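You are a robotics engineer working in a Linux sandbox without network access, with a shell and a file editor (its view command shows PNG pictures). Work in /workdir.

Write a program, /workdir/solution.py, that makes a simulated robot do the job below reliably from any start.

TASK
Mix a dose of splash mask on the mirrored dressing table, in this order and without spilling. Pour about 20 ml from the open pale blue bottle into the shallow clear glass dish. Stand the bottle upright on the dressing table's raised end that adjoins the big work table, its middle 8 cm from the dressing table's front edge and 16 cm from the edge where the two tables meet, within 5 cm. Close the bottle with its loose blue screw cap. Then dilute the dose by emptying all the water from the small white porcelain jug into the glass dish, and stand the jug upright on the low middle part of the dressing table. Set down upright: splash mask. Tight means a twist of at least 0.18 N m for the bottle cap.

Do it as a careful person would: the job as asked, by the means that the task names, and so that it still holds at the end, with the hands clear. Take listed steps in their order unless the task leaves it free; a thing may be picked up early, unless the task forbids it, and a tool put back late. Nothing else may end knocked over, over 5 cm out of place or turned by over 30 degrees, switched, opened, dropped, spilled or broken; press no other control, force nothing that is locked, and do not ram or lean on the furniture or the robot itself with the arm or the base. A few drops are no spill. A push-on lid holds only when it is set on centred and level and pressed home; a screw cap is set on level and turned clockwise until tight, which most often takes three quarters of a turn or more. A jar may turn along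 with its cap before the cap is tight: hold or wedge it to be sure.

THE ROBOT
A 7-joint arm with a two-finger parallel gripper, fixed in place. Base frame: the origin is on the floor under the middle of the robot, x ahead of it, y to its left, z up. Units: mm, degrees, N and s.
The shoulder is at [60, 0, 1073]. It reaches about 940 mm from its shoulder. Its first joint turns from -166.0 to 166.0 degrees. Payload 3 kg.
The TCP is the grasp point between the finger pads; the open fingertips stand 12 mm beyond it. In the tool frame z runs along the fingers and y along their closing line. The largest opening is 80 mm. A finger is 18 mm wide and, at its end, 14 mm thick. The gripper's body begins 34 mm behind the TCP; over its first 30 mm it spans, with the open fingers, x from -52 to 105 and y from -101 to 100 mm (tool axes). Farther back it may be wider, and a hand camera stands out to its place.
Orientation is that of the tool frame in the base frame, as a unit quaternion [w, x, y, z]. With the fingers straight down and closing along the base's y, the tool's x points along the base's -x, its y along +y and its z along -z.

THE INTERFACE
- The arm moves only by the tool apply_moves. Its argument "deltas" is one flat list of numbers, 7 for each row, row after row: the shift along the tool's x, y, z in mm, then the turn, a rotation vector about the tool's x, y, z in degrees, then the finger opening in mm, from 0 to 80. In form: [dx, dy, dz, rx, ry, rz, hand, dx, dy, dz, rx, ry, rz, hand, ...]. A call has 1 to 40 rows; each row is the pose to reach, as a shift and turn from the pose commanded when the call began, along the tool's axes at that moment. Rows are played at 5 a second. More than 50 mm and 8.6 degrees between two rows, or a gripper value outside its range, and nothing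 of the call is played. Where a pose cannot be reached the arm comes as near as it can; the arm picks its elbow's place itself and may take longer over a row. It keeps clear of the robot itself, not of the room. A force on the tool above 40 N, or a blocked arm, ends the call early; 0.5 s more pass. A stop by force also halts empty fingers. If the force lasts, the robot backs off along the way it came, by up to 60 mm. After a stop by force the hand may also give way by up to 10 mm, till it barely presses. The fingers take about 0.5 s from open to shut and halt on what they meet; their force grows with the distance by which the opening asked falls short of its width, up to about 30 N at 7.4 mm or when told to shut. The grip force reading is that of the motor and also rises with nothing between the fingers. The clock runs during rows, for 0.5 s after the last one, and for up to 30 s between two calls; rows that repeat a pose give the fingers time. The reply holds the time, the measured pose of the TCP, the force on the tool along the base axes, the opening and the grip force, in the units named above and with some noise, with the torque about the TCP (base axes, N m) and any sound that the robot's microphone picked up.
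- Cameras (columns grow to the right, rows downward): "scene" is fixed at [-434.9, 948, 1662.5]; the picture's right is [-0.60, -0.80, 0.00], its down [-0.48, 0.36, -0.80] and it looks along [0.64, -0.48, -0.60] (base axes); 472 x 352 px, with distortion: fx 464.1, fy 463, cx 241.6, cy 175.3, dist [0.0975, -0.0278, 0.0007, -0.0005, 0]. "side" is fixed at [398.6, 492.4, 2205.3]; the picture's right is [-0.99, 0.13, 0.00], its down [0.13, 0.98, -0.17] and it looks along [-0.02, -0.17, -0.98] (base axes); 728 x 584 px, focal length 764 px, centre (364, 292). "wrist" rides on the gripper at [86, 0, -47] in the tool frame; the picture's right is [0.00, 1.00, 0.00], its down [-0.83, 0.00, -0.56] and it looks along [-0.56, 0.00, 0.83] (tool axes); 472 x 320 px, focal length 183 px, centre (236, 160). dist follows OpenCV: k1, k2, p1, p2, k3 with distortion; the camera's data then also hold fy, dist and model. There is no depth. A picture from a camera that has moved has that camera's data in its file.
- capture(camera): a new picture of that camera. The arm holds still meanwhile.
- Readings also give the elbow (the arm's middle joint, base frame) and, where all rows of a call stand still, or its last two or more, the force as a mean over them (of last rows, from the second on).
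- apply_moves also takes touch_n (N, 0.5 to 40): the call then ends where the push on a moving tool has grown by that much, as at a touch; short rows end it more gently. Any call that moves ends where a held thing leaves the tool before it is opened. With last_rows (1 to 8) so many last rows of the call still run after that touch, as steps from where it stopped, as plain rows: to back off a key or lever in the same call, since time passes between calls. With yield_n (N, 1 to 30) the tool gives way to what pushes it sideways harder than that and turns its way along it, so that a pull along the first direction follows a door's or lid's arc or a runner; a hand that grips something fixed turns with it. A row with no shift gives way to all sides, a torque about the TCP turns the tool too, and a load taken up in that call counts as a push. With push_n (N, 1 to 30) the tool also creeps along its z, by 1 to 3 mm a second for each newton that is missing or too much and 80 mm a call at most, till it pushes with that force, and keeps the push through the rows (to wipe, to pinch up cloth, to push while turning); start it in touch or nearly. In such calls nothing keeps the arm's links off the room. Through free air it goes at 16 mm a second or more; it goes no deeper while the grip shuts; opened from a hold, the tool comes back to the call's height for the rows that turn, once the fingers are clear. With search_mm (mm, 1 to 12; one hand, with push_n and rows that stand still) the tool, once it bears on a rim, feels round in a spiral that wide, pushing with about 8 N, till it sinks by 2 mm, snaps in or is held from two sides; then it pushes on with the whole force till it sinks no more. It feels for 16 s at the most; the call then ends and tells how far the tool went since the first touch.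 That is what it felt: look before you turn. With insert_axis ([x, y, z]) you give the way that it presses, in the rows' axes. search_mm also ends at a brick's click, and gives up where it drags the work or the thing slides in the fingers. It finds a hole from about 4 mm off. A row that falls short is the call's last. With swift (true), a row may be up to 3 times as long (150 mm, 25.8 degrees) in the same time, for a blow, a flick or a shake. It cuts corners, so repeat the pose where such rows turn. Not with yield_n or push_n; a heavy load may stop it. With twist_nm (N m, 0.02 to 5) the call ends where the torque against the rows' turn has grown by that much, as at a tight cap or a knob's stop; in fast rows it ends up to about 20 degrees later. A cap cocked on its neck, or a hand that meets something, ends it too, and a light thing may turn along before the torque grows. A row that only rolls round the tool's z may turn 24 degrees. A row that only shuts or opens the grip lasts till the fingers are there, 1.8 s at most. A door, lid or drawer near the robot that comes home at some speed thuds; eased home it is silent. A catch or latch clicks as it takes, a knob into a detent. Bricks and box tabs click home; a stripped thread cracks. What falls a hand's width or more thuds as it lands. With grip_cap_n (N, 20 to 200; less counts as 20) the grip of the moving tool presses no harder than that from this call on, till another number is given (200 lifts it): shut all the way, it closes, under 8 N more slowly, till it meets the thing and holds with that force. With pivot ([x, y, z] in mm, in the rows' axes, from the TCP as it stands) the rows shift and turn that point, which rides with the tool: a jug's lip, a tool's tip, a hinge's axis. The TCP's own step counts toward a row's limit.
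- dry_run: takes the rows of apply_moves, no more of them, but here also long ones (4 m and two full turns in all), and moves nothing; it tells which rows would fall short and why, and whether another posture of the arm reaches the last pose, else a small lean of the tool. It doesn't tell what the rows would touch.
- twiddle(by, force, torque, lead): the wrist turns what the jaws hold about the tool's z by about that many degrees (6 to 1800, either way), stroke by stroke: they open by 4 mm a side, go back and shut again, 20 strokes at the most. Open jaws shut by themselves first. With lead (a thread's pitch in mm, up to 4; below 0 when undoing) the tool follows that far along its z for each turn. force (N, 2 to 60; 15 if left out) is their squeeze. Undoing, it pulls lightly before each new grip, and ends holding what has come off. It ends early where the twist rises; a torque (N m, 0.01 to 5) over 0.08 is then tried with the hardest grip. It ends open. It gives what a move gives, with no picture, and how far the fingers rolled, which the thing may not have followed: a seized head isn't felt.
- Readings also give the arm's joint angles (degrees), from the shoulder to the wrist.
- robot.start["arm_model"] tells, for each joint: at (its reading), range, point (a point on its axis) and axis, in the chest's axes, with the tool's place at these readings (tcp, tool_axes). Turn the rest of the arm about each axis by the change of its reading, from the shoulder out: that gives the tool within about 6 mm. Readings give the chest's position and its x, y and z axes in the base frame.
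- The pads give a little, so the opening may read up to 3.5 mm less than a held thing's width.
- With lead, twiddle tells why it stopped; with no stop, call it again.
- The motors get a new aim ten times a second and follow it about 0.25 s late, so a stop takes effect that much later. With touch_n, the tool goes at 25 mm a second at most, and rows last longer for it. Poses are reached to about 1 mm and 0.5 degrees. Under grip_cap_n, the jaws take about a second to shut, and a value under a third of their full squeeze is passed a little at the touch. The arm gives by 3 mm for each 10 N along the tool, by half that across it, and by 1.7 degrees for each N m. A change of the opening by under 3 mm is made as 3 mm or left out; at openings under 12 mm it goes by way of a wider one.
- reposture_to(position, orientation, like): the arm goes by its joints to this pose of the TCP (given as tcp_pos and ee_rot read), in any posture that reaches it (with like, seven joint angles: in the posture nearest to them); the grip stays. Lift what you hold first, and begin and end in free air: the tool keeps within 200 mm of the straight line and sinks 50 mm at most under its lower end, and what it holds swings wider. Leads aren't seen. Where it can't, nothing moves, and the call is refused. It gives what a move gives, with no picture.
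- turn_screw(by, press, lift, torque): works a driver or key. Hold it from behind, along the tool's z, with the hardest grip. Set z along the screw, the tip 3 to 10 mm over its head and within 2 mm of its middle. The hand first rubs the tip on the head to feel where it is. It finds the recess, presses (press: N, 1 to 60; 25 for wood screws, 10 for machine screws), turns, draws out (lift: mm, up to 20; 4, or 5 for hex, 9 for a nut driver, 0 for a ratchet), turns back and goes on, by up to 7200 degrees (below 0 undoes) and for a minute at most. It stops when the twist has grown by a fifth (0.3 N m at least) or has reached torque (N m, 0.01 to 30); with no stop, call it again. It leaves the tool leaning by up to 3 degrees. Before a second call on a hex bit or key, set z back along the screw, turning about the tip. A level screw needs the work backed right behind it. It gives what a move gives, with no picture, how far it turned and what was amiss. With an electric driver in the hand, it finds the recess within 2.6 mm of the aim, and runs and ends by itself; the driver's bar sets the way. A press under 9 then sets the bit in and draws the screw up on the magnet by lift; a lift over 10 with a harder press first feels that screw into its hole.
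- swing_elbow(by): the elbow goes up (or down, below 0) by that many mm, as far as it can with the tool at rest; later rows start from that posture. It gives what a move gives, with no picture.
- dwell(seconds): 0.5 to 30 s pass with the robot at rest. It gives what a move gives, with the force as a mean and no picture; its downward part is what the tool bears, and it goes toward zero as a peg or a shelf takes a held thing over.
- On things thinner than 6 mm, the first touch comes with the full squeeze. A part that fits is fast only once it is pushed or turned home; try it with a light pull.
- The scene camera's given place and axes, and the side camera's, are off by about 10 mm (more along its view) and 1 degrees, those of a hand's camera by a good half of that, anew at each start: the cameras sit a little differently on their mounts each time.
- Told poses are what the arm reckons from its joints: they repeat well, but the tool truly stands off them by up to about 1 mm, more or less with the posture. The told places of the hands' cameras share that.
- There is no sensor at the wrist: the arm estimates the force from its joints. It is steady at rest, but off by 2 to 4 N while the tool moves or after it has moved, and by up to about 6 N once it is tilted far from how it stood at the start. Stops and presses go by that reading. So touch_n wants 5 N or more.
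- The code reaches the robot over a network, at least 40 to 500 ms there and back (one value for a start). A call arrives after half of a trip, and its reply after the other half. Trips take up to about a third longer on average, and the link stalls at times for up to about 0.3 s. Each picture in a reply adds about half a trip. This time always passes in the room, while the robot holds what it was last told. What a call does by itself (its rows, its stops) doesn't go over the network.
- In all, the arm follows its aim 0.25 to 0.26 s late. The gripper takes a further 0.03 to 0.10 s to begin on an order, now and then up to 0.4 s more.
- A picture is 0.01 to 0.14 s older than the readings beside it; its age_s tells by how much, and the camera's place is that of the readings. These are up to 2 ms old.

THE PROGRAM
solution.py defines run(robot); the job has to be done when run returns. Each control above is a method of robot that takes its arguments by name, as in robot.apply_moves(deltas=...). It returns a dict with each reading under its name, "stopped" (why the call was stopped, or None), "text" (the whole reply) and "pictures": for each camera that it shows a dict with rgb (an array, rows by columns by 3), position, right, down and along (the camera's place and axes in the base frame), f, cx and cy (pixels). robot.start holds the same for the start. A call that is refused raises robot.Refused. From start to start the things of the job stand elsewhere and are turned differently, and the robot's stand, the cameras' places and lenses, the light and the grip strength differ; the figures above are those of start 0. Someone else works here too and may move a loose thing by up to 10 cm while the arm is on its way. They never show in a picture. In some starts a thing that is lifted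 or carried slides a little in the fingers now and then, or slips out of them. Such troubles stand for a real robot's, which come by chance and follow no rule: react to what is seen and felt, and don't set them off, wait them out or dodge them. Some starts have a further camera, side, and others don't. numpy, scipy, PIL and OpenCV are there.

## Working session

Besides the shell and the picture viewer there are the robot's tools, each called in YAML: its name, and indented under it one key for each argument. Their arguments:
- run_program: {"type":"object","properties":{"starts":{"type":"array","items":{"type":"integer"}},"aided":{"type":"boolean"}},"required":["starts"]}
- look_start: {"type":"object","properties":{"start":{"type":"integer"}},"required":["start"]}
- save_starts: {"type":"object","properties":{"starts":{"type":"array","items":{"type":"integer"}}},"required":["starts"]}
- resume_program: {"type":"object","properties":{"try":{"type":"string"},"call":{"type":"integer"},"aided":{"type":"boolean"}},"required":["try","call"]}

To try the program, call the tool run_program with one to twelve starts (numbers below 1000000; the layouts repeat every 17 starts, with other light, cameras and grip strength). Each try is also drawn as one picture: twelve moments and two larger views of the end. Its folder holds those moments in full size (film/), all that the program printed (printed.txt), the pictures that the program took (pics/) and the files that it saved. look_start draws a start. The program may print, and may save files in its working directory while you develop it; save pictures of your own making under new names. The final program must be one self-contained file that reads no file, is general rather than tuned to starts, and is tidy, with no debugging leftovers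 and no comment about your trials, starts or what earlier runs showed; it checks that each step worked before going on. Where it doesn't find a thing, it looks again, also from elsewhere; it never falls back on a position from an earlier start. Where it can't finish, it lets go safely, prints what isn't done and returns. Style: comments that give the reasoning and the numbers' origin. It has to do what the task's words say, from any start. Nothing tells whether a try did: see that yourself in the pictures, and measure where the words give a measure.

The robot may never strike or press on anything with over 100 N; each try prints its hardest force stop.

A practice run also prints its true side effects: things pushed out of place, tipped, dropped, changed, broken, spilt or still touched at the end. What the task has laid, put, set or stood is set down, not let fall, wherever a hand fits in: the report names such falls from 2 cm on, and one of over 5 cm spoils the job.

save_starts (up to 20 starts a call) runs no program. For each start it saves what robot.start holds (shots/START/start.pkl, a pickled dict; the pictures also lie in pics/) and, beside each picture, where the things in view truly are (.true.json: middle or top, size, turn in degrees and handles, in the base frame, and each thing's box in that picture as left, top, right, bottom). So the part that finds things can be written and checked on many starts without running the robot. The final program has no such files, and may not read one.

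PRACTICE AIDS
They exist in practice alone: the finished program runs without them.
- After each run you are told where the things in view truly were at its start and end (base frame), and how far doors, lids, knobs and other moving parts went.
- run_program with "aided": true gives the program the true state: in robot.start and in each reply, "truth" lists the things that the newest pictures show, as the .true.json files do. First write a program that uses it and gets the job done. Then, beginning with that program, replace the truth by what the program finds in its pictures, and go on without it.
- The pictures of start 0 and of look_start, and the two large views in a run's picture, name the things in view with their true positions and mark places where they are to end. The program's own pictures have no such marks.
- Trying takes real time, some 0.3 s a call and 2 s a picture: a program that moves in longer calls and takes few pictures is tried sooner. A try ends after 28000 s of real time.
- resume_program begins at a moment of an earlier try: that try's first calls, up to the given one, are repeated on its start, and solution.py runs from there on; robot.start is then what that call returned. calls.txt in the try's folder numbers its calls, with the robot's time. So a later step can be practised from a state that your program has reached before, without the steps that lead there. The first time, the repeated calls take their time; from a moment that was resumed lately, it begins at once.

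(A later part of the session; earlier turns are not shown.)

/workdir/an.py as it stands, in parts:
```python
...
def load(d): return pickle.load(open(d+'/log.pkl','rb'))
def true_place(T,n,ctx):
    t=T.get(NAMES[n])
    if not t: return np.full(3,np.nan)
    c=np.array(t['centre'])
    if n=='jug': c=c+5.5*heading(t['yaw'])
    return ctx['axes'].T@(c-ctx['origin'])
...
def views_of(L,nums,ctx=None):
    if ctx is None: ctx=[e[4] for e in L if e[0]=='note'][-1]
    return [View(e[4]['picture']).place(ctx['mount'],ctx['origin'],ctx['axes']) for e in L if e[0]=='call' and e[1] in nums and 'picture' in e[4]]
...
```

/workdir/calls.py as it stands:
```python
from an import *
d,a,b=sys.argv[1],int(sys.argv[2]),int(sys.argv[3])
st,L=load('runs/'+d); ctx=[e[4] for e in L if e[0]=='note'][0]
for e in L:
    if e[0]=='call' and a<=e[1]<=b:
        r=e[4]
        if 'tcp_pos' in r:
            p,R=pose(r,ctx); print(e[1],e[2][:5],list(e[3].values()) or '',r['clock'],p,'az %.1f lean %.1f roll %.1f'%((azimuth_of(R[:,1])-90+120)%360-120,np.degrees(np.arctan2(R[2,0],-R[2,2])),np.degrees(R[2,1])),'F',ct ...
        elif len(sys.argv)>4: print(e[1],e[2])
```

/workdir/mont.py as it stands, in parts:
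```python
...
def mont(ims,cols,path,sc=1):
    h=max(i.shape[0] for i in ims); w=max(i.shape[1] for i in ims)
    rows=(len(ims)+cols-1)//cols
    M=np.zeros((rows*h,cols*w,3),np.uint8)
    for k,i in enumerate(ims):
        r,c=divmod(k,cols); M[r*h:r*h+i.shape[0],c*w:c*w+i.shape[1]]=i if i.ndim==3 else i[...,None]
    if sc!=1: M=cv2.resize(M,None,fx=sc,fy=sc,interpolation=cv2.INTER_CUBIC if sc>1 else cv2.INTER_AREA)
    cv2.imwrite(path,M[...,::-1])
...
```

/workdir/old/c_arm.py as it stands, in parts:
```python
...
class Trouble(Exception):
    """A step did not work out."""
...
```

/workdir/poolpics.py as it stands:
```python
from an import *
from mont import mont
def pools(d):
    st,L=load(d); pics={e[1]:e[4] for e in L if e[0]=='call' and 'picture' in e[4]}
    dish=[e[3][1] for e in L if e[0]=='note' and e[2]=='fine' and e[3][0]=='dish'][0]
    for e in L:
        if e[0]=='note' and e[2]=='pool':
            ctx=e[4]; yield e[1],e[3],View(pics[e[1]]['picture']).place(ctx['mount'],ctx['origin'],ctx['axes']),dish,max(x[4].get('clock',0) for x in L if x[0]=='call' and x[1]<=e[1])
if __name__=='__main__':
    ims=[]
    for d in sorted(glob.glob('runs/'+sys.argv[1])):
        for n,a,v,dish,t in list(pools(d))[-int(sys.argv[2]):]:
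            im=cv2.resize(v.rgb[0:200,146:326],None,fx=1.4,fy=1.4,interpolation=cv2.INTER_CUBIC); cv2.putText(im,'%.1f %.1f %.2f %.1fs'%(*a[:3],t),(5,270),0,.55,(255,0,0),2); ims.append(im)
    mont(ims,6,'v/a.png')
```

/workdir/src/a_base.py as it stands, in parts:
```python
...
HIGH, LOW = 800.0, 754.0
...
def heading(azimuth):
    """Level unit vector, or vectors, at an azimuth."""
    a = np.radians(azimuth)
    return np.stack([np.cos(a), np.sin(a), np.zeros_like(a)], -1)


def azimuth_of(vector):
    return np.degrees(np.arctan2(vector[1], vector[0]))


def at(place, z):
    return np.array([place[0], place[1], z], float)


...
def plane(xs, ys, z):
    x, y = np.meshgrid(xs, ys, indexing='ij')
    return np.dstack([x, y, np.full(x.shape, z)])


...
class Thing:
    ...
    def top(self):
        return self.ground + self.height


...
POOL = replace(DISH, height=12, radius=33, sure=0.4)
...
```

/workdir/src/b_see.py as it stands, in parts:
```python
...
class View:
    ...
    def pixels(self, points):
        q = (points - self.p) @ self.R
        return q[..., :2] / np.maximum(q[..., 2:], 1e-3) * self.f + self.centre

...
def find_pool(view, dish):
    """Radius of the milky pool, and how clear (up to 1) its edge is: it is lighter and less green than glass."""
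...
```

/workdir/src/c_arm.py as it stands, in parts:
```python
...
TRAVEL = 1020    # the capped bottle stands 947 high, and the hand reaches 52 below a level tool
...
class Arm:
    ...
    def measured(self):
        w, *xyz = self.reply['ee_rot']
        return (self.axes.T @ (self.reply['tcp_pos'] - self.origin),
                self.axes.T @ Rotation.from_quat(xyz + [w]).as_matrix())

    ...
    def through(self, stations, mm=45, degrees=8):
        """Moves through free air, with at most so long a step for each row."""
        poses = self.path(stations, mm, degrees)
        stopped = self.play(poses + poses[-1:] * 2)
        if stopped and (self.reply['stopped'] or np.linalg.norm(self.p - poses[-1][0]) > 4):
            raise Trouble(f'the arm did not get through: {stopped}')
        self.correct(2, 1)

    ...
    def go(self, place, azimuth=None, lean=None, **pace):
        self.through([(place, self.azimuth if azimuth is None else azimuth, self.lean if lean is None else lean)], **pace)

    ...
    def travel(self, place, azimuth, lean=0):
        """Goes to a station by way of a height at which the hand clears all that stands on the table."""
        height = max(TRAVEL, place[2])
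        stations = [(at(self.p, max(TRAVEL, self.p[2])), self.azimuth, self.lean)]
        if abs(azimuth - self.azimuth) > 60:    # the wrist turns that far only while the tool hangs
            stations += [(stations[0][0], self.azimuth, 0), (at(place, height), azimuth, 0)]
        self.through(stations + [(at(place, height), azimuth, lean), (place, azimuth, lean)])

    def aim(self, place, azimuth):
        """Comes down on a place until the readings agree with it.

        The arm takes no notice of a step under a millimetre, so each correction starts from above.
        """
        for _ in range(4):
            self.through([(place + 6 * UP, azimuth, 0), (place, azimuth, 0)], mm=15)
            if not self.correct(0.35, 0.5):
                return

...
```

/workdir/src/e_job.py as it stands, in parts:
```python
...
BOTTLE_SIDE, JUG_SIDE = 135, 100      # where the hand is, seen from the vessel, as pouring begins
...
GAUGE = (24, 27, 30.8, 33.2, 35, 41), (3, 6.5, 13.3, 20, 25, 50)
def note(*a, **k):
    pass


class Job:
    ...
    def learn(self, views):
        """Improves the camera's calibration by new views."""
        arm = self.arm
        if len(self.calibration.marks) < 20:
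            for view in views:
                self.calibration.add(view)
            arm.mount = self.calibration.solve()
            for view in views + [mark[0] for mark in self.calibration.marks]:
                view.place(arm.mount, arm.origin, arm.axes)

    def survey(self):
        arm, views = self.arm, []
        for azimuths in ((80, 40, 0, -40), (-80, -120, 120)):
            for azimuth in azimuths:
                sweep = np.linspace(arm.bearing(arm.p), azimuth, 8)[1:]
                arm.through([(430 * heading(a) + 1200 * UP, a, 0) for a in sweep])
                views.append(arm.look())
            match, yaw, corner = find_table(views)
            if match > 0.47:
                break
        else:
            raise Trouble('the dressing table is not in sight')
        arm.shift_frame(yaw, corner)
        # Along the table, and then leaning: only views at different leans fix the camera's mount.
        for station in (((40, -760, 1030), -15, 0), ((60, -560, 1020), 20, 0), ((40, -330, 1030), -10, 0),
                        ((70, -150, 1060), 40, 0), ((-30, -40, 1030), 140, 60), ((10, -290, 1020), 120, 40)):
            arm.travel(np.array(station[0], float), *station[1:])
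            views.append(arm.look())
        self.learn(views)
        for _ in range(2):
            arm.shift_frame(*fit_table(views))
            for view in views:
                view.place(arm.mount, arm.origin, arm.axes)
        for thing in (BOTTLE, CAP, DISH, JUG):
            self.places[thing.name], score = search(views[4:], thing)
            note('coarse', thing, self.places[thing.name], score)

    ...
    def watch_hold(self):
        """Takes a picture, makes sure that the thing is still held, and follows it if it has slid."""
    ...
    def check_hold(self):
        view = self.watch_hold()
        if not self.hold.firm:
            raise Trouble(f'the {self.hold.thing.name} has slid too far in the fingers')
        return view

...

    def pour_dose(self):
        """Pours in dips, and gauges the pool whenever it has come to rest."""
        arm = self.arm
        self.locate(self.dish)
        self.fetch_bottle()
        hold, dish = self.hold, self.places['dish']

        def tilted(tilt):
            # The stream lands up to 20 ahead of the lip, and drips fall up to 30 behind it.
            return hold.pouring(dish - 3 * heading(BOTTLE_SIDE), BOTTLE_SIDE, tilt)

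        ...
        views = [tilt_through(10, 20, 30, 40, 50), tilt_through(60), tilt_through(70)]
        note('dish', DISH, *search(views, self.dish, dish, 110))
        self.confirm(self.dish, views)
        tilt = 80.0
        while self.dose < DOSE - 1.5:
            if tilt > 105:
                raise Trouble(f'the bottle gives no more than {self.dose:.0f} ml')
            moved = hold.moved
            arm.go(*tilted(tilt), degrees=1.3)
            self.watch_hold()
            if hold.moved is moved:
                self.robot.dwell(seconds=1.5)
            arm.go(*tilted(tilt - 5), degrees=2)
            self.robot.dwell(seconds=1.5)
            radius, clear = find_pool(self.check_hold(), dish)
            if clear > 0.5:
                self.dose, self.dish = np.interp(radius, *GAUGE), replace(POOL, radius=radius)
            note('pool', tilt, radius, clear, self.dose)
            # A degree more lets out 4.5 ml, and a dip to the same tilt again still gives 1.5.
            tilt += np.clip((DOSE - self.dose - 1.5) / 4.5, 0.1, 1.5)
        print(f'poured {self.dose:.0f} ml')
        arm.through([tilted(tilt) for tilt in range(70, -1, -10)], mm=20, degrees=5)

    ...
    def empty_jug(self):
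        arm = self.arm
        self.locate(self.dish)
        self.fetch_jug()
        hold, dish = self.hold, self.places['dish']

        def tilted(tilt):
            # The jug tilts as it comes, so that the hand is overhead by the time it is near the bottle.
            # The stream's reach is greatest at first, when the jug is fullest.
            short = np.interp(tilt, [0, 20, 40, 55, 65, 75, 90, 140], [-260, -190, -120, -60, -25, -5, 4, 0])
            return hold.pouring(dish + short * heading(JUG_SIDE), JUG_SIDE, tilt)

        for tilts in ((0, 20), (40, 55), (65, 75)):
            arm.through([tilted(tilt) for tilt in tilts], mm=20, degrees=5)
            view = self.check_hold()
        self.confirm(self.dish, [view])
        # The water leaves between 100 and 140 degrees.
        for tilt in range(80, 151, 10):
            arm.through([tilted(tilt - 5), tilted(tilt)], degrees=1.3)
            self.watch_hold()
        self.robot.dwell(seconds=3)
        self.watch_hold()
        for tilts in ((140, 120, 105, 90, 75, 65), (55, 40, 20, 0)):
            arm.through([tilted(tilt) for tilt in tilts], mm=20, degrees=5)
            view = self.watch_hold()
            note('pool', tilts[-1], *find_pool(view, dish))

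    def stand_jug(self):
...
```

```bash
cd /workdir; sed -i "s/def true_place(T,n,ctx):/def true_place(T,n,ctx):/" an.py; python an.py '031_start14' stop trouble touched pool | cut -c1-230; python calls.py 031_start14 85 112 | cut -c1-170; python an.py '031_start3' stop trouble touched pool last dish fine handle hop shot| cut -c1-130
```

```text
== runs/031_start14
58 98s pool 80.00 28.62 0.21 0
64 107s pool 81.50 26.96 0.61 6.46
70 117s pool 83.00 29.78 0.57 11.47
76 126s pool 84.50 32.47 0.55 17.96
82 135s pool 84.62 33.48 0.52 20.78
89 152s touched 0.50
92 STOP None ['out of reach, approached as far as the arm can: row 5 (row 5: joint 1, 2 at its end (1 is at the shoulder); short by 4.0 mm and 0.0 degrees)'] [163.8, -98.8, -97.1, 126.2, -157.2, 151.4, -59.2]
92 156s trouble the arm did not get through: a pose is out of reach
95 STOP None ['out of reach, approached as far as the arm can: row 1 (row 1: joint 1, 2 at its end (1 is at the shoulder); short by 11.0 mm and 0.0 degrees)'] [164.1, -98.7, -97.2, 126.1, -157.2, 151.6, -59.1]
98 STOP None ['out of reach, approached as far as the arm can: row 1 (row 1: joint 1, 2 at its end (1 is at the shoulder); short by 11.0 mm and 0.0 degrees)'] [163.7, -98.6, -97.1, 126.6, -157.0, 151.3, -59.0]
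114 STOP None ['out of reach, approached as far as the arm can: row 6 (row 6: joint 1, 7 at its end (1 is at the shoulder); short by 1.0 mm and 4.0 degrees)'] [163.8, -24.9, -123.7, 114.7, -25.6, 53.7, 118.5]
115 STOP None ['out of reach, approached as far as the arm can: row 1 (row 1: joint 1, 7 at its end (1 is at the shoulder); short by 30.0 mm and 1.0 degrees)'] [163.9, -25.4, -124.1, 115.1, -26.3, 53.1, 118.8]
115 191s trouble the arm did not get through: a pose is out of reach
127 STOP None ['out of reach, approached as far as the arm can: row 6 (row 6: joint 1, 7 at its end (1 is at the shoulder); short by 1.0 mm and 3.0 degrees)'] [163.7, -24.8, -123.9, 114.9, -25.2, 53.4, 118.9]
128 STOP None ['out of reach, approached as far as the arm can: row 1 (row 1: joint 1, 7 at its end (1 is at the shoulder); short by 30.0 mm and 1.0 degrees)'] [163.8, -25.3, -124.1, 115.1, -25.8, 52.9, 119.0]
128 208s trouble the arm did not get through: a pose is out of reach
141 STOP None ['out of reach, approached as far as the arm can: row 1 (row 1: joint 1, 7 at its end (1 is at the shoulder); short by 24.0 mm and 1.0 degrees)'] [163.5, -25.2, -124.4, 116.1, -25.5, 51.4, 118.8]
141 226s trouble the arm did not get through: a pose is out of reach
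85 apply  142.9 [  65.9 -322.8  917.1] az 135.1 lean 75.0 roll 0.2 F [-3.   0.9 -2.4] o 41.4 [140, -36, -108, 146, -112, 101, -31] 
86 apply  145.8 [  80.7 -160.3  917.2] az 135.3 lean 75.0 roll -0.1 F [-4.1 -0.2 -2.3] o 41.4 [164, -62, -107, 125, -117, 125, -38] 
88 apply  147.5 [  80.8 -160.3  917. ] az 134.8 lean 75.0 roll -0.0 F [-3.4 -0.1 -2.2] o 41.4 [164, -62, -107, 124, -117, 125, -38] 
89 apply [6] 152.3 [  80.8 -159.6  882.5] az 134.8 lean 75.0 roll -0.2 F [-3.  -0.6  0. ] o 41.4 [164, -71, -108, 123, -125, 130, -39] stopped in row 20: t
90 apply  153.4 [  80.7 -159.6  882.4] az 134.8 lean 75.0 roll -0.2 F [-3.  -0.5 -0.5] o 69.5 [164, -71, -108, 123, -124, 130, -39] 
91 apply  154.6 [  80.8 -159.6  882.4] az 134.8 lean 75.0 roll -0.2 F [-3.1 -0.5 -0.5] o 69.5 [164, -71, -108, 123, -124, 130, -39] 
92 apply  156.3 [  42.2 -122.4  897.4] az 134.8 lean 74.9 roll 0.2 F [-2.4  0.4 -1.4] o 69.5 [164, -99, -97, 126, -157, 151, -59] 
93 apply  157.4 [  42.1 -122.2  897.3] az 134.8 lean 75.1 roll 0.1 F [-3.4  0.5 -0.7] o 80.0 [164, -99, -97, 126, -157, 151, -59] 
94 apply  158.6 [  42.1 -122.2  897.2] az 134.9 lean 75.2 roll 0.2 F [-3.3  0.4 -0.6] o 80.0 [164, -99, -97, 126, -157, 151, -59] 
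95 apply  159.5 [  40.8 -121.6  897.3] az 134.8 lean 75.1 roll 0.1 F [-4.   0.1 -1.8] o 80.0 [164, -99, -97, 126, -157, 152, -59] 
96 apply  160.4 [  40.9 -121.7  897.2] az 134.9 lean 75.2 roll 0.2 F [-4.1  0.2 -1.7] o 80.0 [164, -99, -97, 126, -157, 152, -59] 
97 apply  161.6 [  40.9 -121.7  897.3] az 134.9 lean 75.2 roll 0.2 F [-4.   0.1 -1.8] o 80.0 [164, -99, -97, 126, -157, 152, -59] 
98 apply  162.5 [  40.5 -122.1  897.8] az 135.3 lean 74.8 roll 0.0 F [-3.3  1.8 -0.7] o 80.0 [164, -99, -97, 127, -157, 151, -59] 
99 apply  166.6 [  79.9 -158.8 1000.2] az 135.4 lean 0.1 roll 0.1 F [-2.   1.2  2.2] o 80.0 [136, -82, -77, 116, -77, 98, -62] 
100 apply  168.2 [  80.6 -159.5 1000.3] az 193.6 lean 0.2 roll 0.1 F [-0.8  0.7  2.1] o 80.0 [135, -82, -77, 116, -77, 98, -120] 
102 apply  170.6 [  80.5 -158.5  999.9] az 73.4 lean 0.2 roll -0.1 F [-0.9  0.2  1.2] o 80.0 [134, -72, -81, 117, -70, 90, -2] 
104 apply  173.1 [  80.5 -158.8  999.6] az -47.0 lean -0.2 roll -0.2 F [-1.   0.7  0.3] o 80.0 [132, -58, -87, 118, -60, 78, 114] 
106 apply  177.0 [ 72.8 -70.3 965.2] az -38.9 lean -0.1 roll 0.1 F [-1.6  0.9  1.6] o 80.0 [147, -60, -94, 111, -63, 76, 113] 
107 apply  178.1 [ 72.8 -70.3 965.2] az -38.9 lean -0.1 roll 0.1 F [-1.5  0.8  1.6] o 80.0 [147, -60, -94, 111, -63, 76, 113] 
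109 apply  180.6 [ 72.6 -70.5 964.8] az 81.6 lean -0.1 roll -0.1 F [-1.2  0.2  1.7] o 80.0 [147, -72, -88, 110, -72, 86, -4] 
111 apply  183.0 [ 72.7 -70.8 965.4] az 201.1 lean -0.2 roll -0.2 F [-0.7  0.4  0.1] o 80.0 [148, -80, -83, 110, -78, 93, -123] 
== runs/031_start3
27 55s fine dish [  98. -326.] err [-0.1 -0.1] score 0.12
34 66s fine bottle [ 173.9 -224.7] err [-0.6  0.9] score 0.80
36 73s last bottle [ 174.9 -225.7] err [ 0.4 -0.1] score 0.87
38 75s last bottle [ 173.9 -225.7] err [-0.6 -0.1] score 0.87
44 84s trouble the bottle has slid too far in the fingers
48 92s touched -1.60
58 108s fine dish [  99. -326.] err [ 0.9 -0.1] score 0.12
65 119s fine bottle [ 174.6 -225.1] err [ 0.8 -0.2] score 0.79
67 125s last bottle [ 173.6 -226. ] err [-0.2 -1.1] score 0.88
69 128s last bottle [ 173.6 -226. ] err [-0.2 -1.1] score 0.90
83 149s dish dish [  97. -327.] err [-1.1 -1.1] score 0.08
83 149s last dish [  97. -327.] err [-1.1 -1.1] score 0.08
89 160s pool 80.00 31.85 0.24 0
95 170s pool 81.50 35.63 0.24 0
101 180s pool 83.00 37.06 0.24 0
107 190s pool 84.50 27.09 0.71 6.66
113 200s pool 86.00 30.81 0.59 13.32
119 210s pool 87.15 33.11 0.63 19.76
126 228s touched -0.30
136 245s fine bottle [  79.8 -160.1] err [-0.1  0.4] score 0.83
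143 254s fine cap [ 74.3 -70.9] err [-0.1  0.4] score 0.83
147 261s last cap [ 72.3 -70.9] err [-2.1  0.4] score 0.86
164 285s fine bottle [  79.8 -160.6] err [-0.1 -0.2] score 0.83
171 298s hop [0. 0. 0.] [  0.2   0.6 -13.4]
233 383s shot [273.0, 570.0, 867.0] [273.0, 570.0, 932.0] yaw -33.0 rel 68.0 tilt 0
240 393s fine dish [  98.8 -325.2] err [0.7 0.7] score 0.77
247 405s fine jug [  92.2 -797.6] err [1.3 0.7] score 0.82
247 405s handle -174.0 true -173
250 410s last jug [  90.2 -798.6] err [-0.7 -0.3] score 0.71
264 435s touched 0.50
274 448s fine jug [  77.1 -653.5] err [1.  0.2] score 0.79
274 448s handle 102.0 true 101
276 453s last jug [  76.1 -654.5] err [-0.  -0.8] score 0.84
278 455s last jug [  76.1 -654.5] err [-0.  -0.8] score 0.79
290 475s last dish [  97.8 -325.2] err [-0.3  0.7] score 0.85
310 512s pool 65 38.82 0.48
312 517s pool 0 24.00 0.00
316 527s touched 0.90
326 543s fine jug [  78.9 -655.3] err [ 1.4 -0.2] score 0.82
333 555s fine bottle [  80.6 -161.5] err [ 0.  -0.3] score 0.79
```

View /workdir/runs/031_start14/film.png

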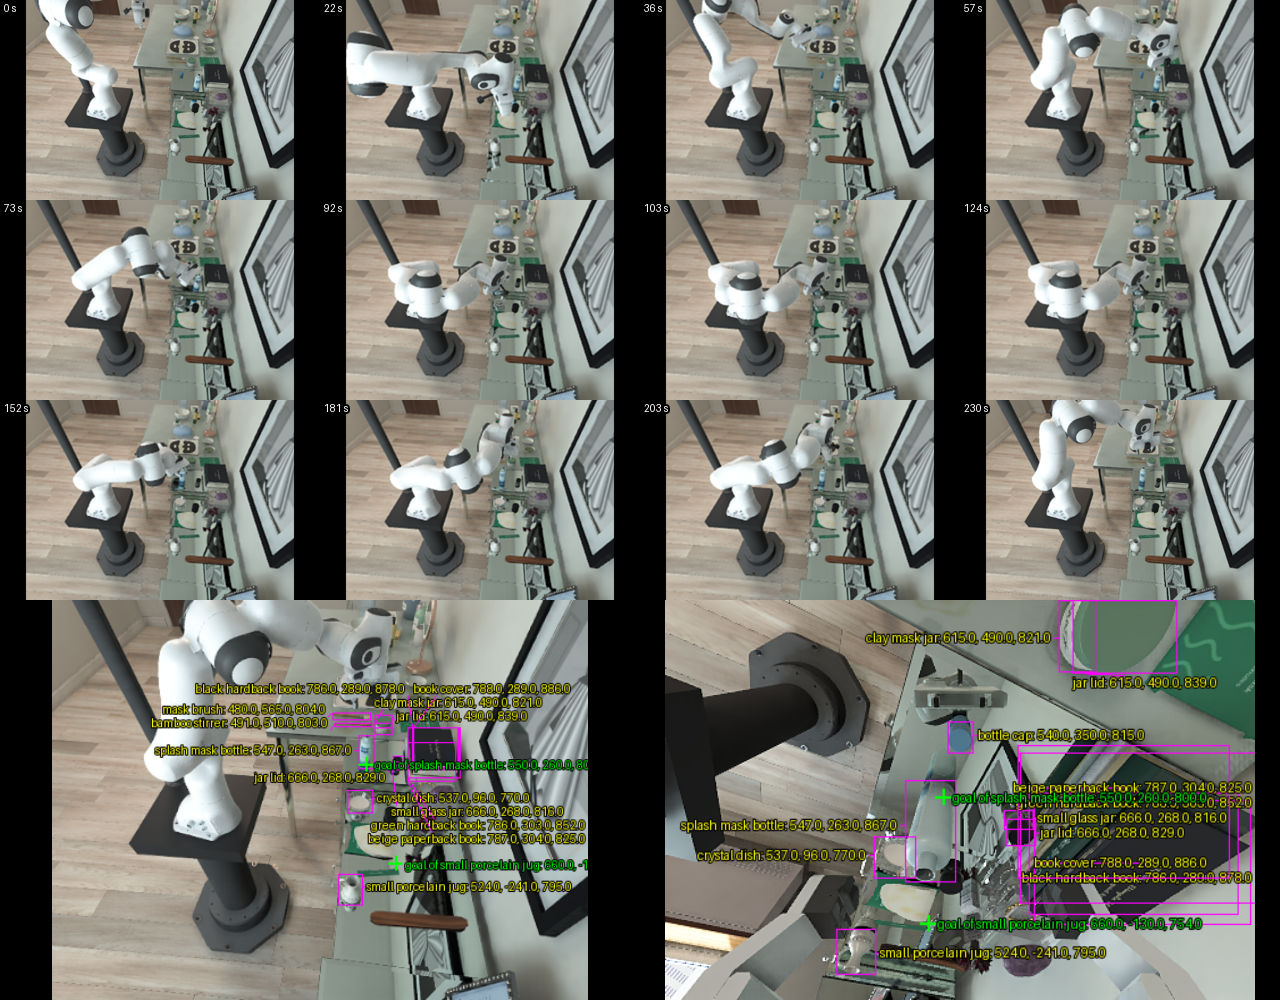

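```bash
cd /workdir && python calls.py 031_start14 1 86 | cut -c1-150 | awk '{$1=$1};1' | sed 's/F \[.*\] o/o/' | awk 'NR<34 || NR%6==0'; cat > joints.py <<'E'
from an import *
for d in sorted(sum([glob.glob('runs/'+p) for p in sys.argv[1:]],[])):
    st,L=load(d); ctx=[e[4] for e in L if e[0]=='note'][0]
    J=np.array([e[4]['joint angles'] for e in L if e[0]=='call' and 'joint angles' in e[4]]); E=np.array([e[4]['elbow'] for e in L if e[0]=='call' and 'elbow' in e[4]])
    sh=ctx['axes'].T@(np.array([60,0,0])-ctx['origin'])
    print(d[5:].ljust(16),'sh',sh[:2].round(),'yaw %4.0f'%azimuth_of(ctx['axes'][:,0]),' '.join('%4.0f..%-4.0f'%(a,b) for a,b in zip(J.min(0),J.max(0))),'elbow z %.0f'%E[:,2].min())
print([j['range'] for j in st['arm_model']['joints']] if isinstance(st['arm_model'],dict) and 'joints' in st['arm_model'] else st['arm_model'])
E
python joints.py '020*' '02[78]*' '031*'; cat kin.py
```

```text
1 apply 4.0 [-392. 1.4 1200.2] az 80.0 lean 0.0 roll 0.0 o 80.0 [95, -25, -6, 125, -2, 80, 10]
3 apply 8.1 [-136.4 -145.4 1200. ] az 40.0 lean 0.0 roll 0.3 o 80.0 [75, -34, -22, 130, -12, 83, 18]
5 apply 12.2 [ -35.6 -421.6 1200.3] az 0.2 lean 0.1 roll 0.0 o 80.0 [52, -45, -36, 131, -25, 89, 25]
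7 apply 15.1 [-136.6 -698.1 1199.7] az -39.9 lean -0.1 roll -0.1 o 80.0 [26, -55, -46, 128, -37, 96, 30]
9 apply 18.9 [ 39.5 -766.6 1030. ] az -15.2 lean 0.2 roll 0.1 o 80.0 [66, -46, -89, 115, -49, 74, 10]
11 apply 21.8 [ 59.4 -566.9 1020.8] az 20.0 lean 0.1 roll 0.2 o 80.0 [71, -49, -78, 130, -50, 72, -1]
13 apply 24.9 [ 39.4 -336.5 1031.2] az -10.0 lean 0.1 roll -0.1 o 80.0 [82, -34, -66, 138, -36, 63, 48]
15 apply 28.1 [ 70.2 -156.7 1061.9] az 39.7 lean -0.1 roll -0.0 o 80.0 [124, -30, -86, 118, -32, 68, 13]
17 apply 35.6 [ -29.9 -47. 1032.1] az 139.9 lean 59.8 roll -0.2 o 80.0 [137, 41, -84, 126, -23, 56, -72]
19 apply 38.7 [ 9.4 -296.6 1021.3] az 120.0 lean 39.9 roll 0.1 o 80.0 [147, 31, -118, 148, -18, 45, -82]
21 apply 45.1 [ 70.3 -326.3 935.3] az 120.1 lean 0.0 roll 0.0 o 80.0 [133, -3, -122, 139, -4, 39, -106]
22 apply 46.6 [ 70.4 -326.4 935.2] az 176.6 lean 0.1 roll -0.0 o 80.0 [133, -3, -122, 139, -4, 39, -162]
24 apply 49.1 [ 70.3 -325.7 934.8] az 56.5 lean 0.1 roll 0.1 o 80.0 [136, -3, -125, 139, -4, 40, -42]
26 apply 51.6 [ 71. -325.9 935.6] az -63.9 lean 0.1 roll 0.1 o 80.0 [131, -3, -120, 139, -4, 40, 78]
28 apply 55.5 [ 187.9 -218.7 1000. ] az -56.1 lean 0.1 roll 0.1 o 80.0 [150, -28, -125, 105, -26, 61, 92]
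29 apply 56.7 [ 187.9 -218.8 1000.1] az -56.1 lean 0.1 roll 0.1 o 80.0 [150, -28, -125, 105, -26, 61, 92]
31 apply 59.2 [ 188. -219.1 1000.5] az 64.0 lean -0.1 roll 0.1 o 80.0 [138, -44, -105, 103, -46, 70, -17]
33 apply 61.7 [ 187.8 -219.2 1000.3] az 184.0 lean -0.1 roll -0.3 o 80.0 [135, -60, -94, 102, -61, 81, -130]
35 apply 67.4 [ 113.9 -179.5 904.3] az 150.1 lean 75.0 roll -0.0 o 71.1 [159, -48, -114, 132, -124, 102, -40]
37 apply 69.5 [ 147.9 -199. 894.2] az 149.9 lean 75.0 roll -0.0 o 71.1 [158, -49, -118, 129, -128, 98, -41]
39 apply 71.5 [ 185.7 -220. 882.2] az 149.9 lean 75.0 roll -0.0 o 71.1 [157, -51, -121, 124, -132, 94, -43]
40 apply 72.7 [ 185.7 -220. 882.3] az 150.0 lean 75.0 roll -0.1 o 41.4 [157, -51, -121, 124, -132, 94, -43]
41 apply 73.8 [ 185.7 -220. 882.3] az 150.0 lean 75.0 roll -0.1 o 41.4 [157, -51, -121, 124, -132, 94, -43]
43 apply 76.5 [ 185.1 -220.3 924.3] az 150.0 lean 75.0 roll 0.1 o 41.4 [153, -47, -116, 126, -128, 92, -46]
45 apply 79.6 [ 66.6 -322.7 924.1] az 135.1 lean 75.2 roll 0.0 o 41.4 [139, -36, -106, 146, -112, 101, -32]
47 apply 84.1 [ 40.1 -296.6 891.6] az 135.0 lean 24.8 roll -0.2 o 41.4 [113, -55, -91, 144, -91, 75, -55]
49 apply 86.2 [ 37.5 -293.5 875.6] az 135.1 lean 15.0 roll -0.1 o 41.4 [112, -61, -93, 142, -88, 72, -60]
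51 apply 88.3 [ 36. -292.4 855.4] az 135.2 lean 5.1 roll -0.2 o 41.4 [111, -66, -96, 140, -84, 69, -66]
53 apply 91.6 [ 35.5 -291.5 839.3] az 134.9 lean -5.0 roll -0.0 o 41.4 [111, -71, -99, 137, -78, 68, -72]
55 dwell [1.5] 94.2 [ 35.5 -291.5 839.3] az 134.9 lean -5.0 roll -0.0 o 41.4 [111, -71, -99, 137, -78, 68, -72]
56 apply 95.9 [ 35.5 -291.5 845.6] az 134.9 lean -0.0 roll -0.1 o 41.4 [111, -69, -98, 138, -81, 69, -69]
57 dwell [1.5] 98.2 [ 35.4 -291.6 845.7] az 134.9 lean -0.1 roll -0.1 o 41.4 [111, -69, -98, 138, -81, 69, -69]
59 apply 100.9 [ 34.9 -291.4 837. ] az 135.0 lean -6.6 roll -0.3 o 41.4 [110, -72, -99, 136, -77, 68, -73]
63 dwell [1.5] 107.4 [ 35.1 -291.4 844. ] az 134.8 lean -1.4 roll -0.0 o 41.4 [111, -69, -98, 138, -80, 69, -70]
73 dwell [1.5] 122.0 [ 35.3 -291.7 833.6] az 135.0 lean -9.4 roll -0.2 o 41.4 [110, -74, -100, 135, -75, 69, -75]
81 dwell [1.5] 134.9 [ 34.9 -291.3 839.9] az 134.8 lean -4.7 roll 0.2 o 41.4 [111, -70, -99, 137, -78, 68, -72]
020_start0       sh [-420. -411.] yaw   45   -6..76    -38..36    -31..47    102..144  -119..14     26..93   -188..110  elbow z 1279
020_start4       sh [-504. -418.] yaw   -0  -15..96    -42..73    -72..17     79..134   -85..56     15..87   -198..80   elbow z 1136
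027_start1       sh [-522. -461.] yaw   45    8..106   -44..52    -39..14     71..132   -93..27     33..88   -188..94   elbow z 1212
027_start2       sh [-472. -480.] yaw   45   21..121   -52..53    -76..3      77..132   -78..58     30..93   -192..90   elbow z 1211
027_start3       sh [-471. -410.] yaw   45   22..141   -52..54   -114..-1     90..137   -99..57     24..94   -195..88   elbow z 1241
027_start5       sh [-521. -485.] yaw   45    5..109   -42..62    -62..16     54..132   -86..52     34..87   -187..95   elbow z 1176
027_start6       sh [-472. -462.] yaw   45   -9..89    -36..49    -53..37     67..133   -95..30     31..86   -184..102  elbow z 1219
027_start7       sh [-486. -473.] yaw   47   22..123   -53..57    -75..4      56..132   -74..53     30..94   -192..91   elbow z 1187
028_start10      sh [-473. -465.] yaw   45   23..122   -53..53    -65..1      84..132   -88..52     27..94   -193..90   elbow z 1215
028_start11      sh [-523. -466.] yaw   45   13..118   -46..57    -62..9      68..132   -80..50     28..90   -191..90   elbow z 1188
028_start12      sh [-473. -465.] yaw   45   20..122   -51..53    -67..0      85..132   -86..52     27..93   -193..89   elbow z 1216
028_start13      sh [-523. -413.] yaw   45   22..122   -52..66    -67..-1     74..132   -85..52     24..94   -194..86   elbow z 1159
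028_start8       sh [-455. -424.] yaw   -0  -25..58    -34..54    -60..35     74..138  -104..41     24..83   -189..100  elbow z 1197
028_start9       sh [-473. -464.] yaw   45   -1..100   -39..50    -55..27     68..132   -91..45     29..86   -187..98   elbow z 1215
031_start14      sh [-406. -422.] yaw    0   26..164   -99..41   -125..-6    102..148  -157..-2     39..152  -162..119  elbow z 1015
031_start3       sh [-473. -413.] yaw   45    1..141   -52..54   -114..39     90..137   -99..57     23..94   -196..87   elbow z 1221
{'at': [71.31, -31.05, 2.34, 135.85, 1.26, 75.21, 72.98], 'range': [[-164.0, 164.0], [-99.0, 99.0], [-164.0, 164.0], [6.0, 174.0], [-164.0, 164.0], [-33.0, 179.0], [-209.0, 119.0]], 'point': [[60.0, 0.0, 0.0], [60.0, 0.0, 0.0], [7.8, -154.4, 270.7], [27.2, -86.4, 313.2], [140.2, 289.3, 294.8], [140.2, 289.3, 294.8], [166.0, 373.4, 187.8]], 'axis': [[0.0, 0.0, 1.0], [-0.9473, 0.3204, 0.0], [-0.1653, -0.4886, 0.8567], [-0.9577, 0.2871, -0.021], [0.2827, 0.9245, -0.2557], [-0.9563, 0.2925, 0.0002], [-0.0003, -0.0004, -1.0]], 'slides': [False, False, False, False, False, False, False], 'tcp': [165.9, 373.4, 87.8], 'tool_axes': [[-1.0, -0.0003, 0.0003], [-0.0003, 1.0, -0.0004], [-0.0003, -0.0004, -1.0]]}
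import numpy as np
from lib0 import *
def axrot(a,t):
    c,s=np.cos(t),np.sin(t); x,y,z=a; C=1-c
    return np.array([[c+x*x*C,x*y*C-z*s,x*z*C+y*s],[y*x*C+z*s,c+y*y*C,y*z*C-x*s],[z*x*C-y*s,z*y*C+x*s,c+z*z*C]])
def rotvec(R):
    v=0.5*np.array([R[2,1]-R[1,2],R[0,2]-R[2,0],R[1,0]-R[0,1]]); s=np.linalg.norm(v); c=(np.trace(R)-1)/2
    if s<1e-6 and c>0: return v
    if s<1e-3 and c<0: return Rot.from_matrix(R).as_rotvec()
    return v*np.arctan2(s,c)/s
class Kin:
    def __init__(s,st):
        m=st['arm_model']; c=np.array(st['chest position'])
        s.q0=np.array(m['at']); s.lo,s.hi=np.array(m['range']).T
        s.pt=np.array(m['point'])+c; s.ax=np.array(m['axis']); s.ax/=np.linalg.norm(s.ax,axis=1)[:,None]
        s.tcp=np.array(m['tcp'])+c; s.tR=np.array(m['tool_axes']).T
    def fk(s,q):
        R=np.eye(3); t=np.zeros(3); P=[];A=[]
        for i in range(7):
            P.append(R@s.pt[i]+t); A.append(R@s.ax[i])
            Q=axrot(s.ax[i],np.radians(q[i]-s.q0[i])); t=t+R@(s.pt[i]-Q@s.pt[i]); R=R@Q
        return R@s.tcp+t,R@s.tR,np.array(P),np.array(A)
    def ik(s,p,R,q,it=60,m=3,ns=0.3):
        q=np.array(q,float); mid=(s.lo+s.hi)/2; half=(s.hi-s.lo)/2
        for k in range(it):
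            t,Q,P,A=s.fk(q); e=np.r_[(p-t)/300,rotvec(R@Q.T)]
            n=np.linalg.norm(e)
            if n<1e-3 and k>it*0.5*(ns>0): break
            J=np.vstack([np.cross(A,t-P).T/300,A.T])
            Ji=J.T@np.linalg.inv(J@J.T+1e-3*np.eye(6))
            dq=Ji@(e*min(1,0.4/max(n,1e-9)))
            u=(q-mid)/half
            if k<it-8: dq+=(np.eye(7)-Ji@J)@(-ns*u**7)
            q=np.clip(q+np.degrees(dq),s.lo+m,s.hi-m)
        t,Q,_,_=s.fk(q)
        return q,np.linalg.norm(p-t)+5*np.degrees(np.linalg.norm(rotvec(R@Q.T)))
    def margin(s,q): return np.minimum(q-s.lo,s.hi-q).min()
def toolR(az,pitch,roll=0):
    # approach along azimuth az, pitched down by pitch, camera up
    return rv([0,0,az])@rv([0,pitch,0])@np.array([[0,0,1.],[0,-1,0],[1,0,0]])@rv([0,0,roll])
```

```bash
cd /workdir && python - <<'E'
from poolpics import *
ims=[]
for d in ('runs/031_start14',):
    for n,a,v,dish,t in list(pools(d))[-6:]:
        im=cv2.resize(v.rgb[0:220,126:346],None,fx=1.15,fy=1.15,interpolation=cv2.INTER_CUBIC); cv2.putText(im,'%.1f %.1f %.2f'%(*a[:3],),(5,16),0,.55,(255,0,0),2); ims.append(im)
ims.append(ims[-1]*0)
st,L=load('runs/031_start3')
for e in L:
    if e[0]=='call' and 288<=e[1]<=312 and 'picture' in e[4]:
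        im=cv2.resize(e[4]['picture']['rgb'][:,76:396],None,fx=.79,fy=.79,interpolation=cv2.INTER_AREA); cv2.putText(im,str(e[1]),(5,16),0,.55,(255,0,0),2); ims.append(im)
mont(ims,6,'v/a.png')
E
python an.py 031_start3 hold | tail -19 | cut -c1-140
```

```text
166 287s hold cap true-belief [ 0.4  0.5 -0.6] tilt 1 belief 0.3 open 24.8 [0. 0.] 0 0.68
259 422s hold jug true-belief [ 1.6 -0.6  0.4] tilt 1 belief 0.3 open 36.5 [0. 0.] 0 0.66
262 431s hold jug true-belief [ 1.2 -0.6  0.5] tilt 1 belief 0.2 open 36.5 [0. 0.] 0 0.66
284 464s hold jug true-belief [-0.8  0.1  1.3] tilt 0 belief 0.1 open 27.4 [0. 0.] [0.77 0.77] 0.76
286 468s hold jug true-belief [-1.4  0.6  1.1] tilt 20 belief 20.2 open 27.4 [0. 0.] [0.77 0.77] 0.76
288 472s hold jug true-belief [-0.6 -0.   1. ] tilt 55 belief 55.2 open 27.4 [0. 0.] [0.71 0.73] 0.76
290 475s hold jug true-belief [-0.5  0.3  1.5] tilt 75 belief 75.2 open 27.4 [0. 0.] [0.74 0.74] 0.76
292 477s hold jug true-belief [-0.7  0.   1.3] tilt 80 belief 80.0 open 27.4 [0. 0.] [0.78 0.78] 0.76
294 481s hold jug true-belief [-0.8 -0.1  1.3] tilt 90 belief 90.2 open 27.4 [0. 0.] [0.80 0.80] 0.76
296 484s hold jug true-belief [-0.3 -0.1  0.9] tilt 100 belief 100.3 open 27.4 [0. 0.] [0.78 0.79] 0.76
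298 488s hold jug true-belief [-0.1  0.4  1.1] tilt 110 belief 110.4 open 27.4 [0. 0.] [0.78 0.78] 0.76
300 491s hold jug true-belief [-0.9  0.2  0.7] tilt 120 belief 119.8 open 27.4 [0. 0.] [0.76 0.76] 0.76
302 494s hold jug true-belief [-0.8  0.3  1.3] tilt 130 belief 129.8 open 27.4 [0. 0.] [0.70 0.72] 0.76
304 498s hold jug true-belief [-0.7 -0.   1.4] tilt 140 belief 139.7 open 27.4 [0. 0.] [0.70 0.71] 0.76
306 501s hold jug true-belief [-0.6  0.   1.4] tilt 150 belief 149.8 open 27.4 [0. 0.] [0.69 0.69] 0.76
308 505s hold jug true-belief [-0.6  0.   1.4] tilt 150 belief 149.8 open 27.4 [0. 0.] [0.69 0.69] 0.76
310 512s hold jug true-belief [-0.9  0.3  0.7] tilt 65 belief 65.0 open 27.2 [0. 0.] [0.73 0.74] 0.76
312 517s hold jug true-belief [-1.1  0.   1.5] tilt 0 belief 0.1 open 27.2 [0. 0.] [0.75 0.75] 0.76
314 520s hold jug true-belief [-1.   1.3  1.4] tilt 0 belief 0.1 open 27.2 [0. 0.] [0.77 0.77] 0.76/workdir/an.py:37: RuntimeWarning: invalid value encountered in arccos
  s+=f"{h['thing']} true-belief {R.T@(tc-p)-c} tilt {t['tilt']} belief {np.degrees(np.arccos((R@A)[2,2])):.1f} open {o} "+' '.join(fmt(x) for x in a[5:])
```

View /workdir/v/a.png

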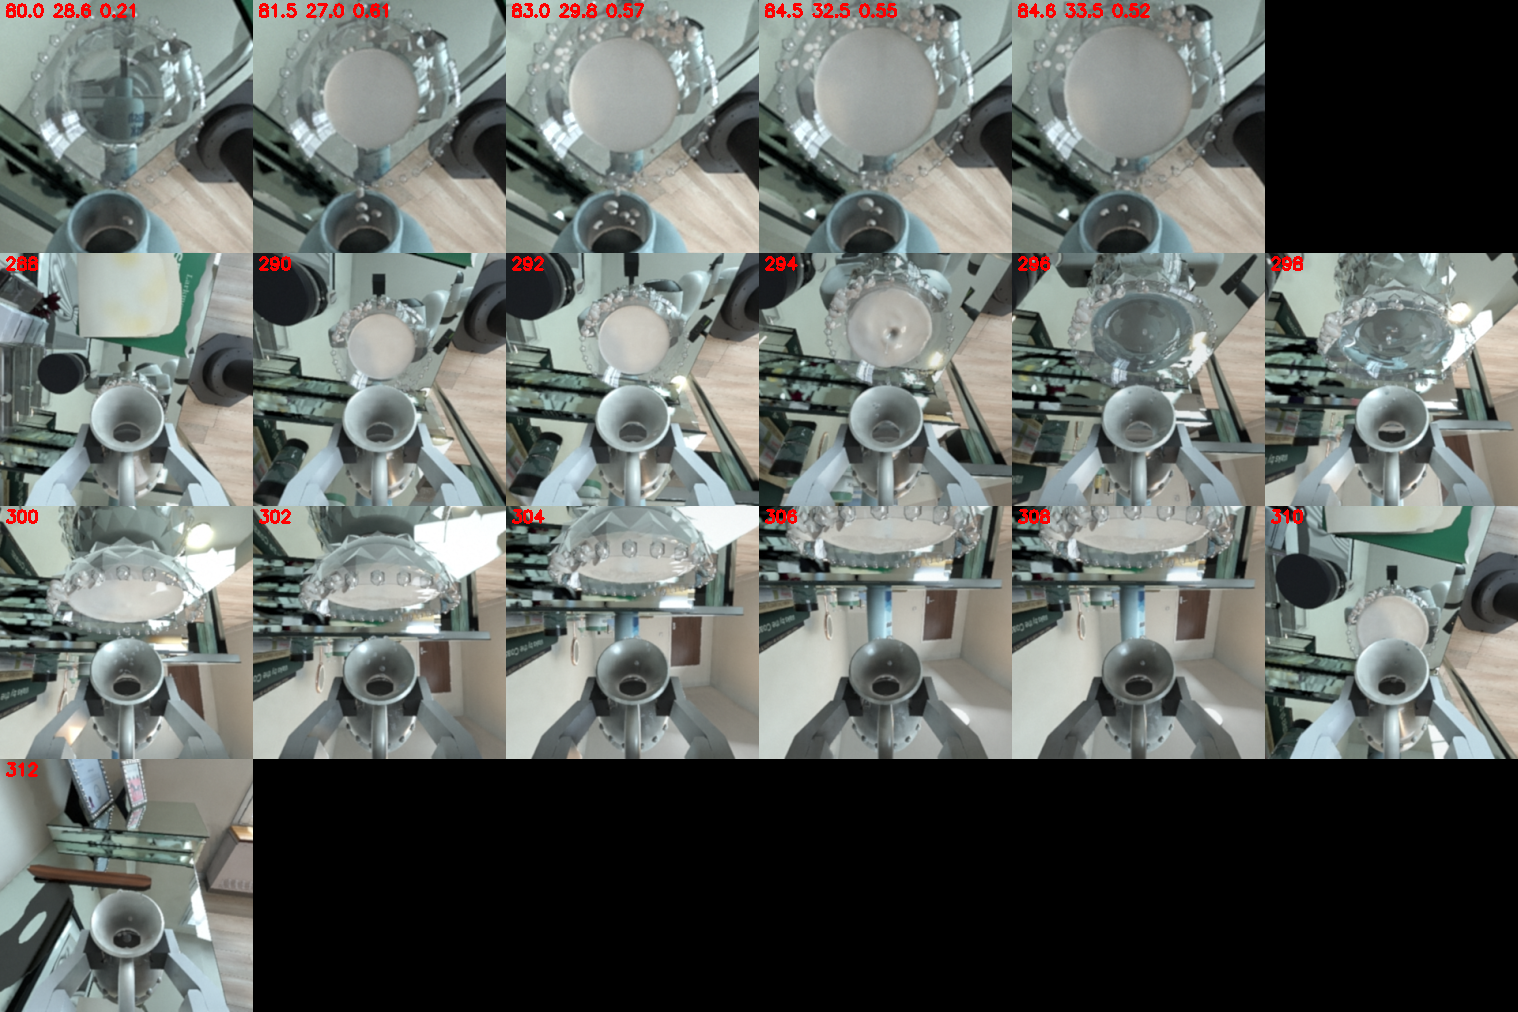

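```bash
cd /workdir && cat > above.py <<'E'
from an import *
from mont import mont
ims=[]
for d in sorted(glob.glob('runs/'+sys.argv[1])):
    st,L=load(d)
    es=[e for e in L if e[0]=='note' and e[2]=='fine' and e[3][0]=='dish' and e[3][2]>.3]
    if not es: continue
    e=es[-1]
    ns=[x[1] for x in L if x[0]=='call' and 'picture' in x[4] and x[1]<=e[1]][-3:]
    for v in views_of(L,ns,e[4]):
        c=e[3][1]; g=np.arange(-95,95,float(sys.argv[2]) if len(sys.argv)>2 else .45)
        uv=v.pixels(plane(c[0]+g,c[1]+g,LOW+1)).astype(np.float32)
        im=cv2.remap(v.rgb,uv,None,cv2.INTER_CUBIC); cv2.putText(im,d[9:],(5,16),0,.55,(255,0,0),2); ims.append(im)
mont(ims,3 if len(ims)<10 else 6,'v/a.png')
E
python above.py 031_start3 .4
```

```text
(no output)
```

View /workdir/v/a.png

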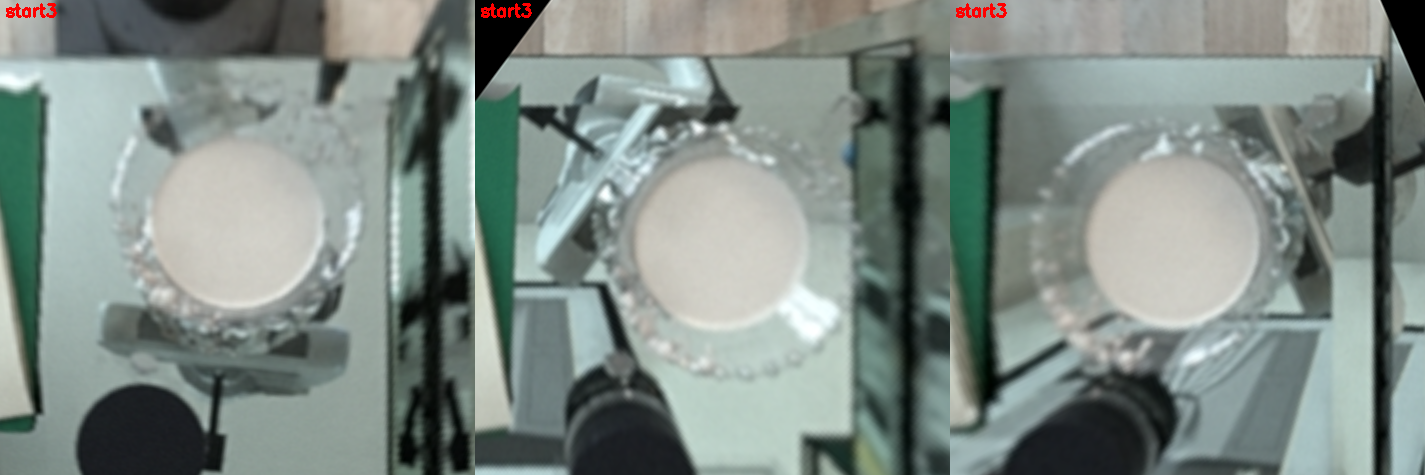

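```bash
cd /workdir && python - <<'E'
s=open('src/c_arm.py').read()
s=s.replace('''    def aim(self, place, azimuth):''','''    def untwist(self):
        """Brings the elbow back on top. Left alone it creeps round, till the shoulder meets its stops."""
        if abs(self.reply['joint angles'][2]) < 25:
            return
        # A move by the joints may sink by 50, so it starts that much above the height for travel.
        bearing = self.bearing(self.p)
        self.travel(at(self.p, max(self.p[2], TRAVEL + 50)), np.clip(self.azimuth, bearing - 100, bearing + 190))
        x, y, _ = self.reply['tcp_pos']
        self.reply = self.robot.reposture_to(position=self.reply['tcp_pos'], orientation=self.reply['ee_rot'],
                                             like=[azimuth_of([x - 60, y]), 0, 0, 120, 0, 60, bearing - self.azimuth])
        self.p, self.R = self.measured()

    def aim(self, place, azimuth):''')
open('src/c_arm.py','w').write(s)
s=open('src/e_job.py').read()
s=s.replace('''        arm = self.arm
        azimuths = arm.bearing(spot) + np.array([-75, 45, 165])''','''        arm = self.arm
        arm.untwist()
        azimuths = arm.bearing(spot) + np.array([-75, 45, 165])''')
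s=s.replace('''            arm.travel(np.array(station[0], float), *station[1:])
''','''            if station[2] == 0:
                arm.untwist()
            arm.travel(np.array(station[0], float), *station[1:])
''')
s=s.replace("dish - 3 * heading(BOTTLE_SIDE)","dish").replace("            # The stream lands up to 20 ahead of the lip, and drips fall up to 30 behind it.\n","            # The stream lands up to 20 ahead of the lip and drips fall as far behind, so the lip is over the middle.\n")
s=s.replace('''            arm.go(*tilted(tilt), degrees=1.3)
            self.watch_hold()
            if hold.moved is moved:
                self.robot.dwell(seconds=1.5)
            arm.go(*tilted(tilt - 5), degrees=2)
            self.robot.dwell(seconds=1.5)
            radius, clear = find_pool(self.check_hold(), dish)
            if clear > 0.5:
                self.dose, self.dish = np.interp(radius, *GAUGE), replace(POOL, radius=radius)
            note('pool', tilt, radius, clear, self.dose)
''','''            arm.go(*tilted(tilt), degrees=0.5)    # any faster, and the first gush splashes
            self.watch_hold()
            if hold.moved is moved:
                self.robot.dwell(seconds=1)
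            arm.go(*tilted(tilt - 4), degrees=2)
            self.robot.dwell(seconds=1.5)
            self.dose = self.gauge(self.check_hold())
''')
s=s.replace('''    def pour_dose(self):''','''    def gauge(self, view):
        """Millilitres in the dish. Less than about 5 make no round pool, and count as none."""
        radius, clear = find_pool(view, self.places['dish'])
        note('pool', self.hold.upright - self.arm.lean, radius, clear, np.interp(radius, *GAUGE))
        if clear < 0.4:
            return self.dose
        self.dish = replace(POOL, radius=radius)
        return np.interp(radius, *GAUGE)

    def pour_dose(self):''')
s=s.replace('''        # The water leaves between 100 and 140 degrees.''','''        # The water leaves between 85 and 140 degrees.''')
s=s.replace('''        for tilts in ((140, 120, 105, 90, 75, 65), (55, 40, 20, 0)):
            arm.through([tilted(tilt) for tilt in tilts], mm=20, degrees=5)
            view = self.watch_hold()
            note('pool', tilts[-1], *find_pool(view, dish))
''','''        arm.through([tilted(tilt) for tilt in (140, 120, 105, 90, 78)], mm=20, degrees=5)
        mixture = self.gauge(self.watch_hold())
        for tilts in ((65, 55, 40), (20, 0)):
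            arm.through([tilted(tilt) for tilt in tilts], mm=20, degrees=5)
            self.watch_hold()
        if mixture < self.dose + 5:
            raise Trouble('no water is seen to have come into the dish')
''')
open('src/e_job.py','w').write(s)
E
./mk.sh z_dev.py
```

```text
(no output)
```

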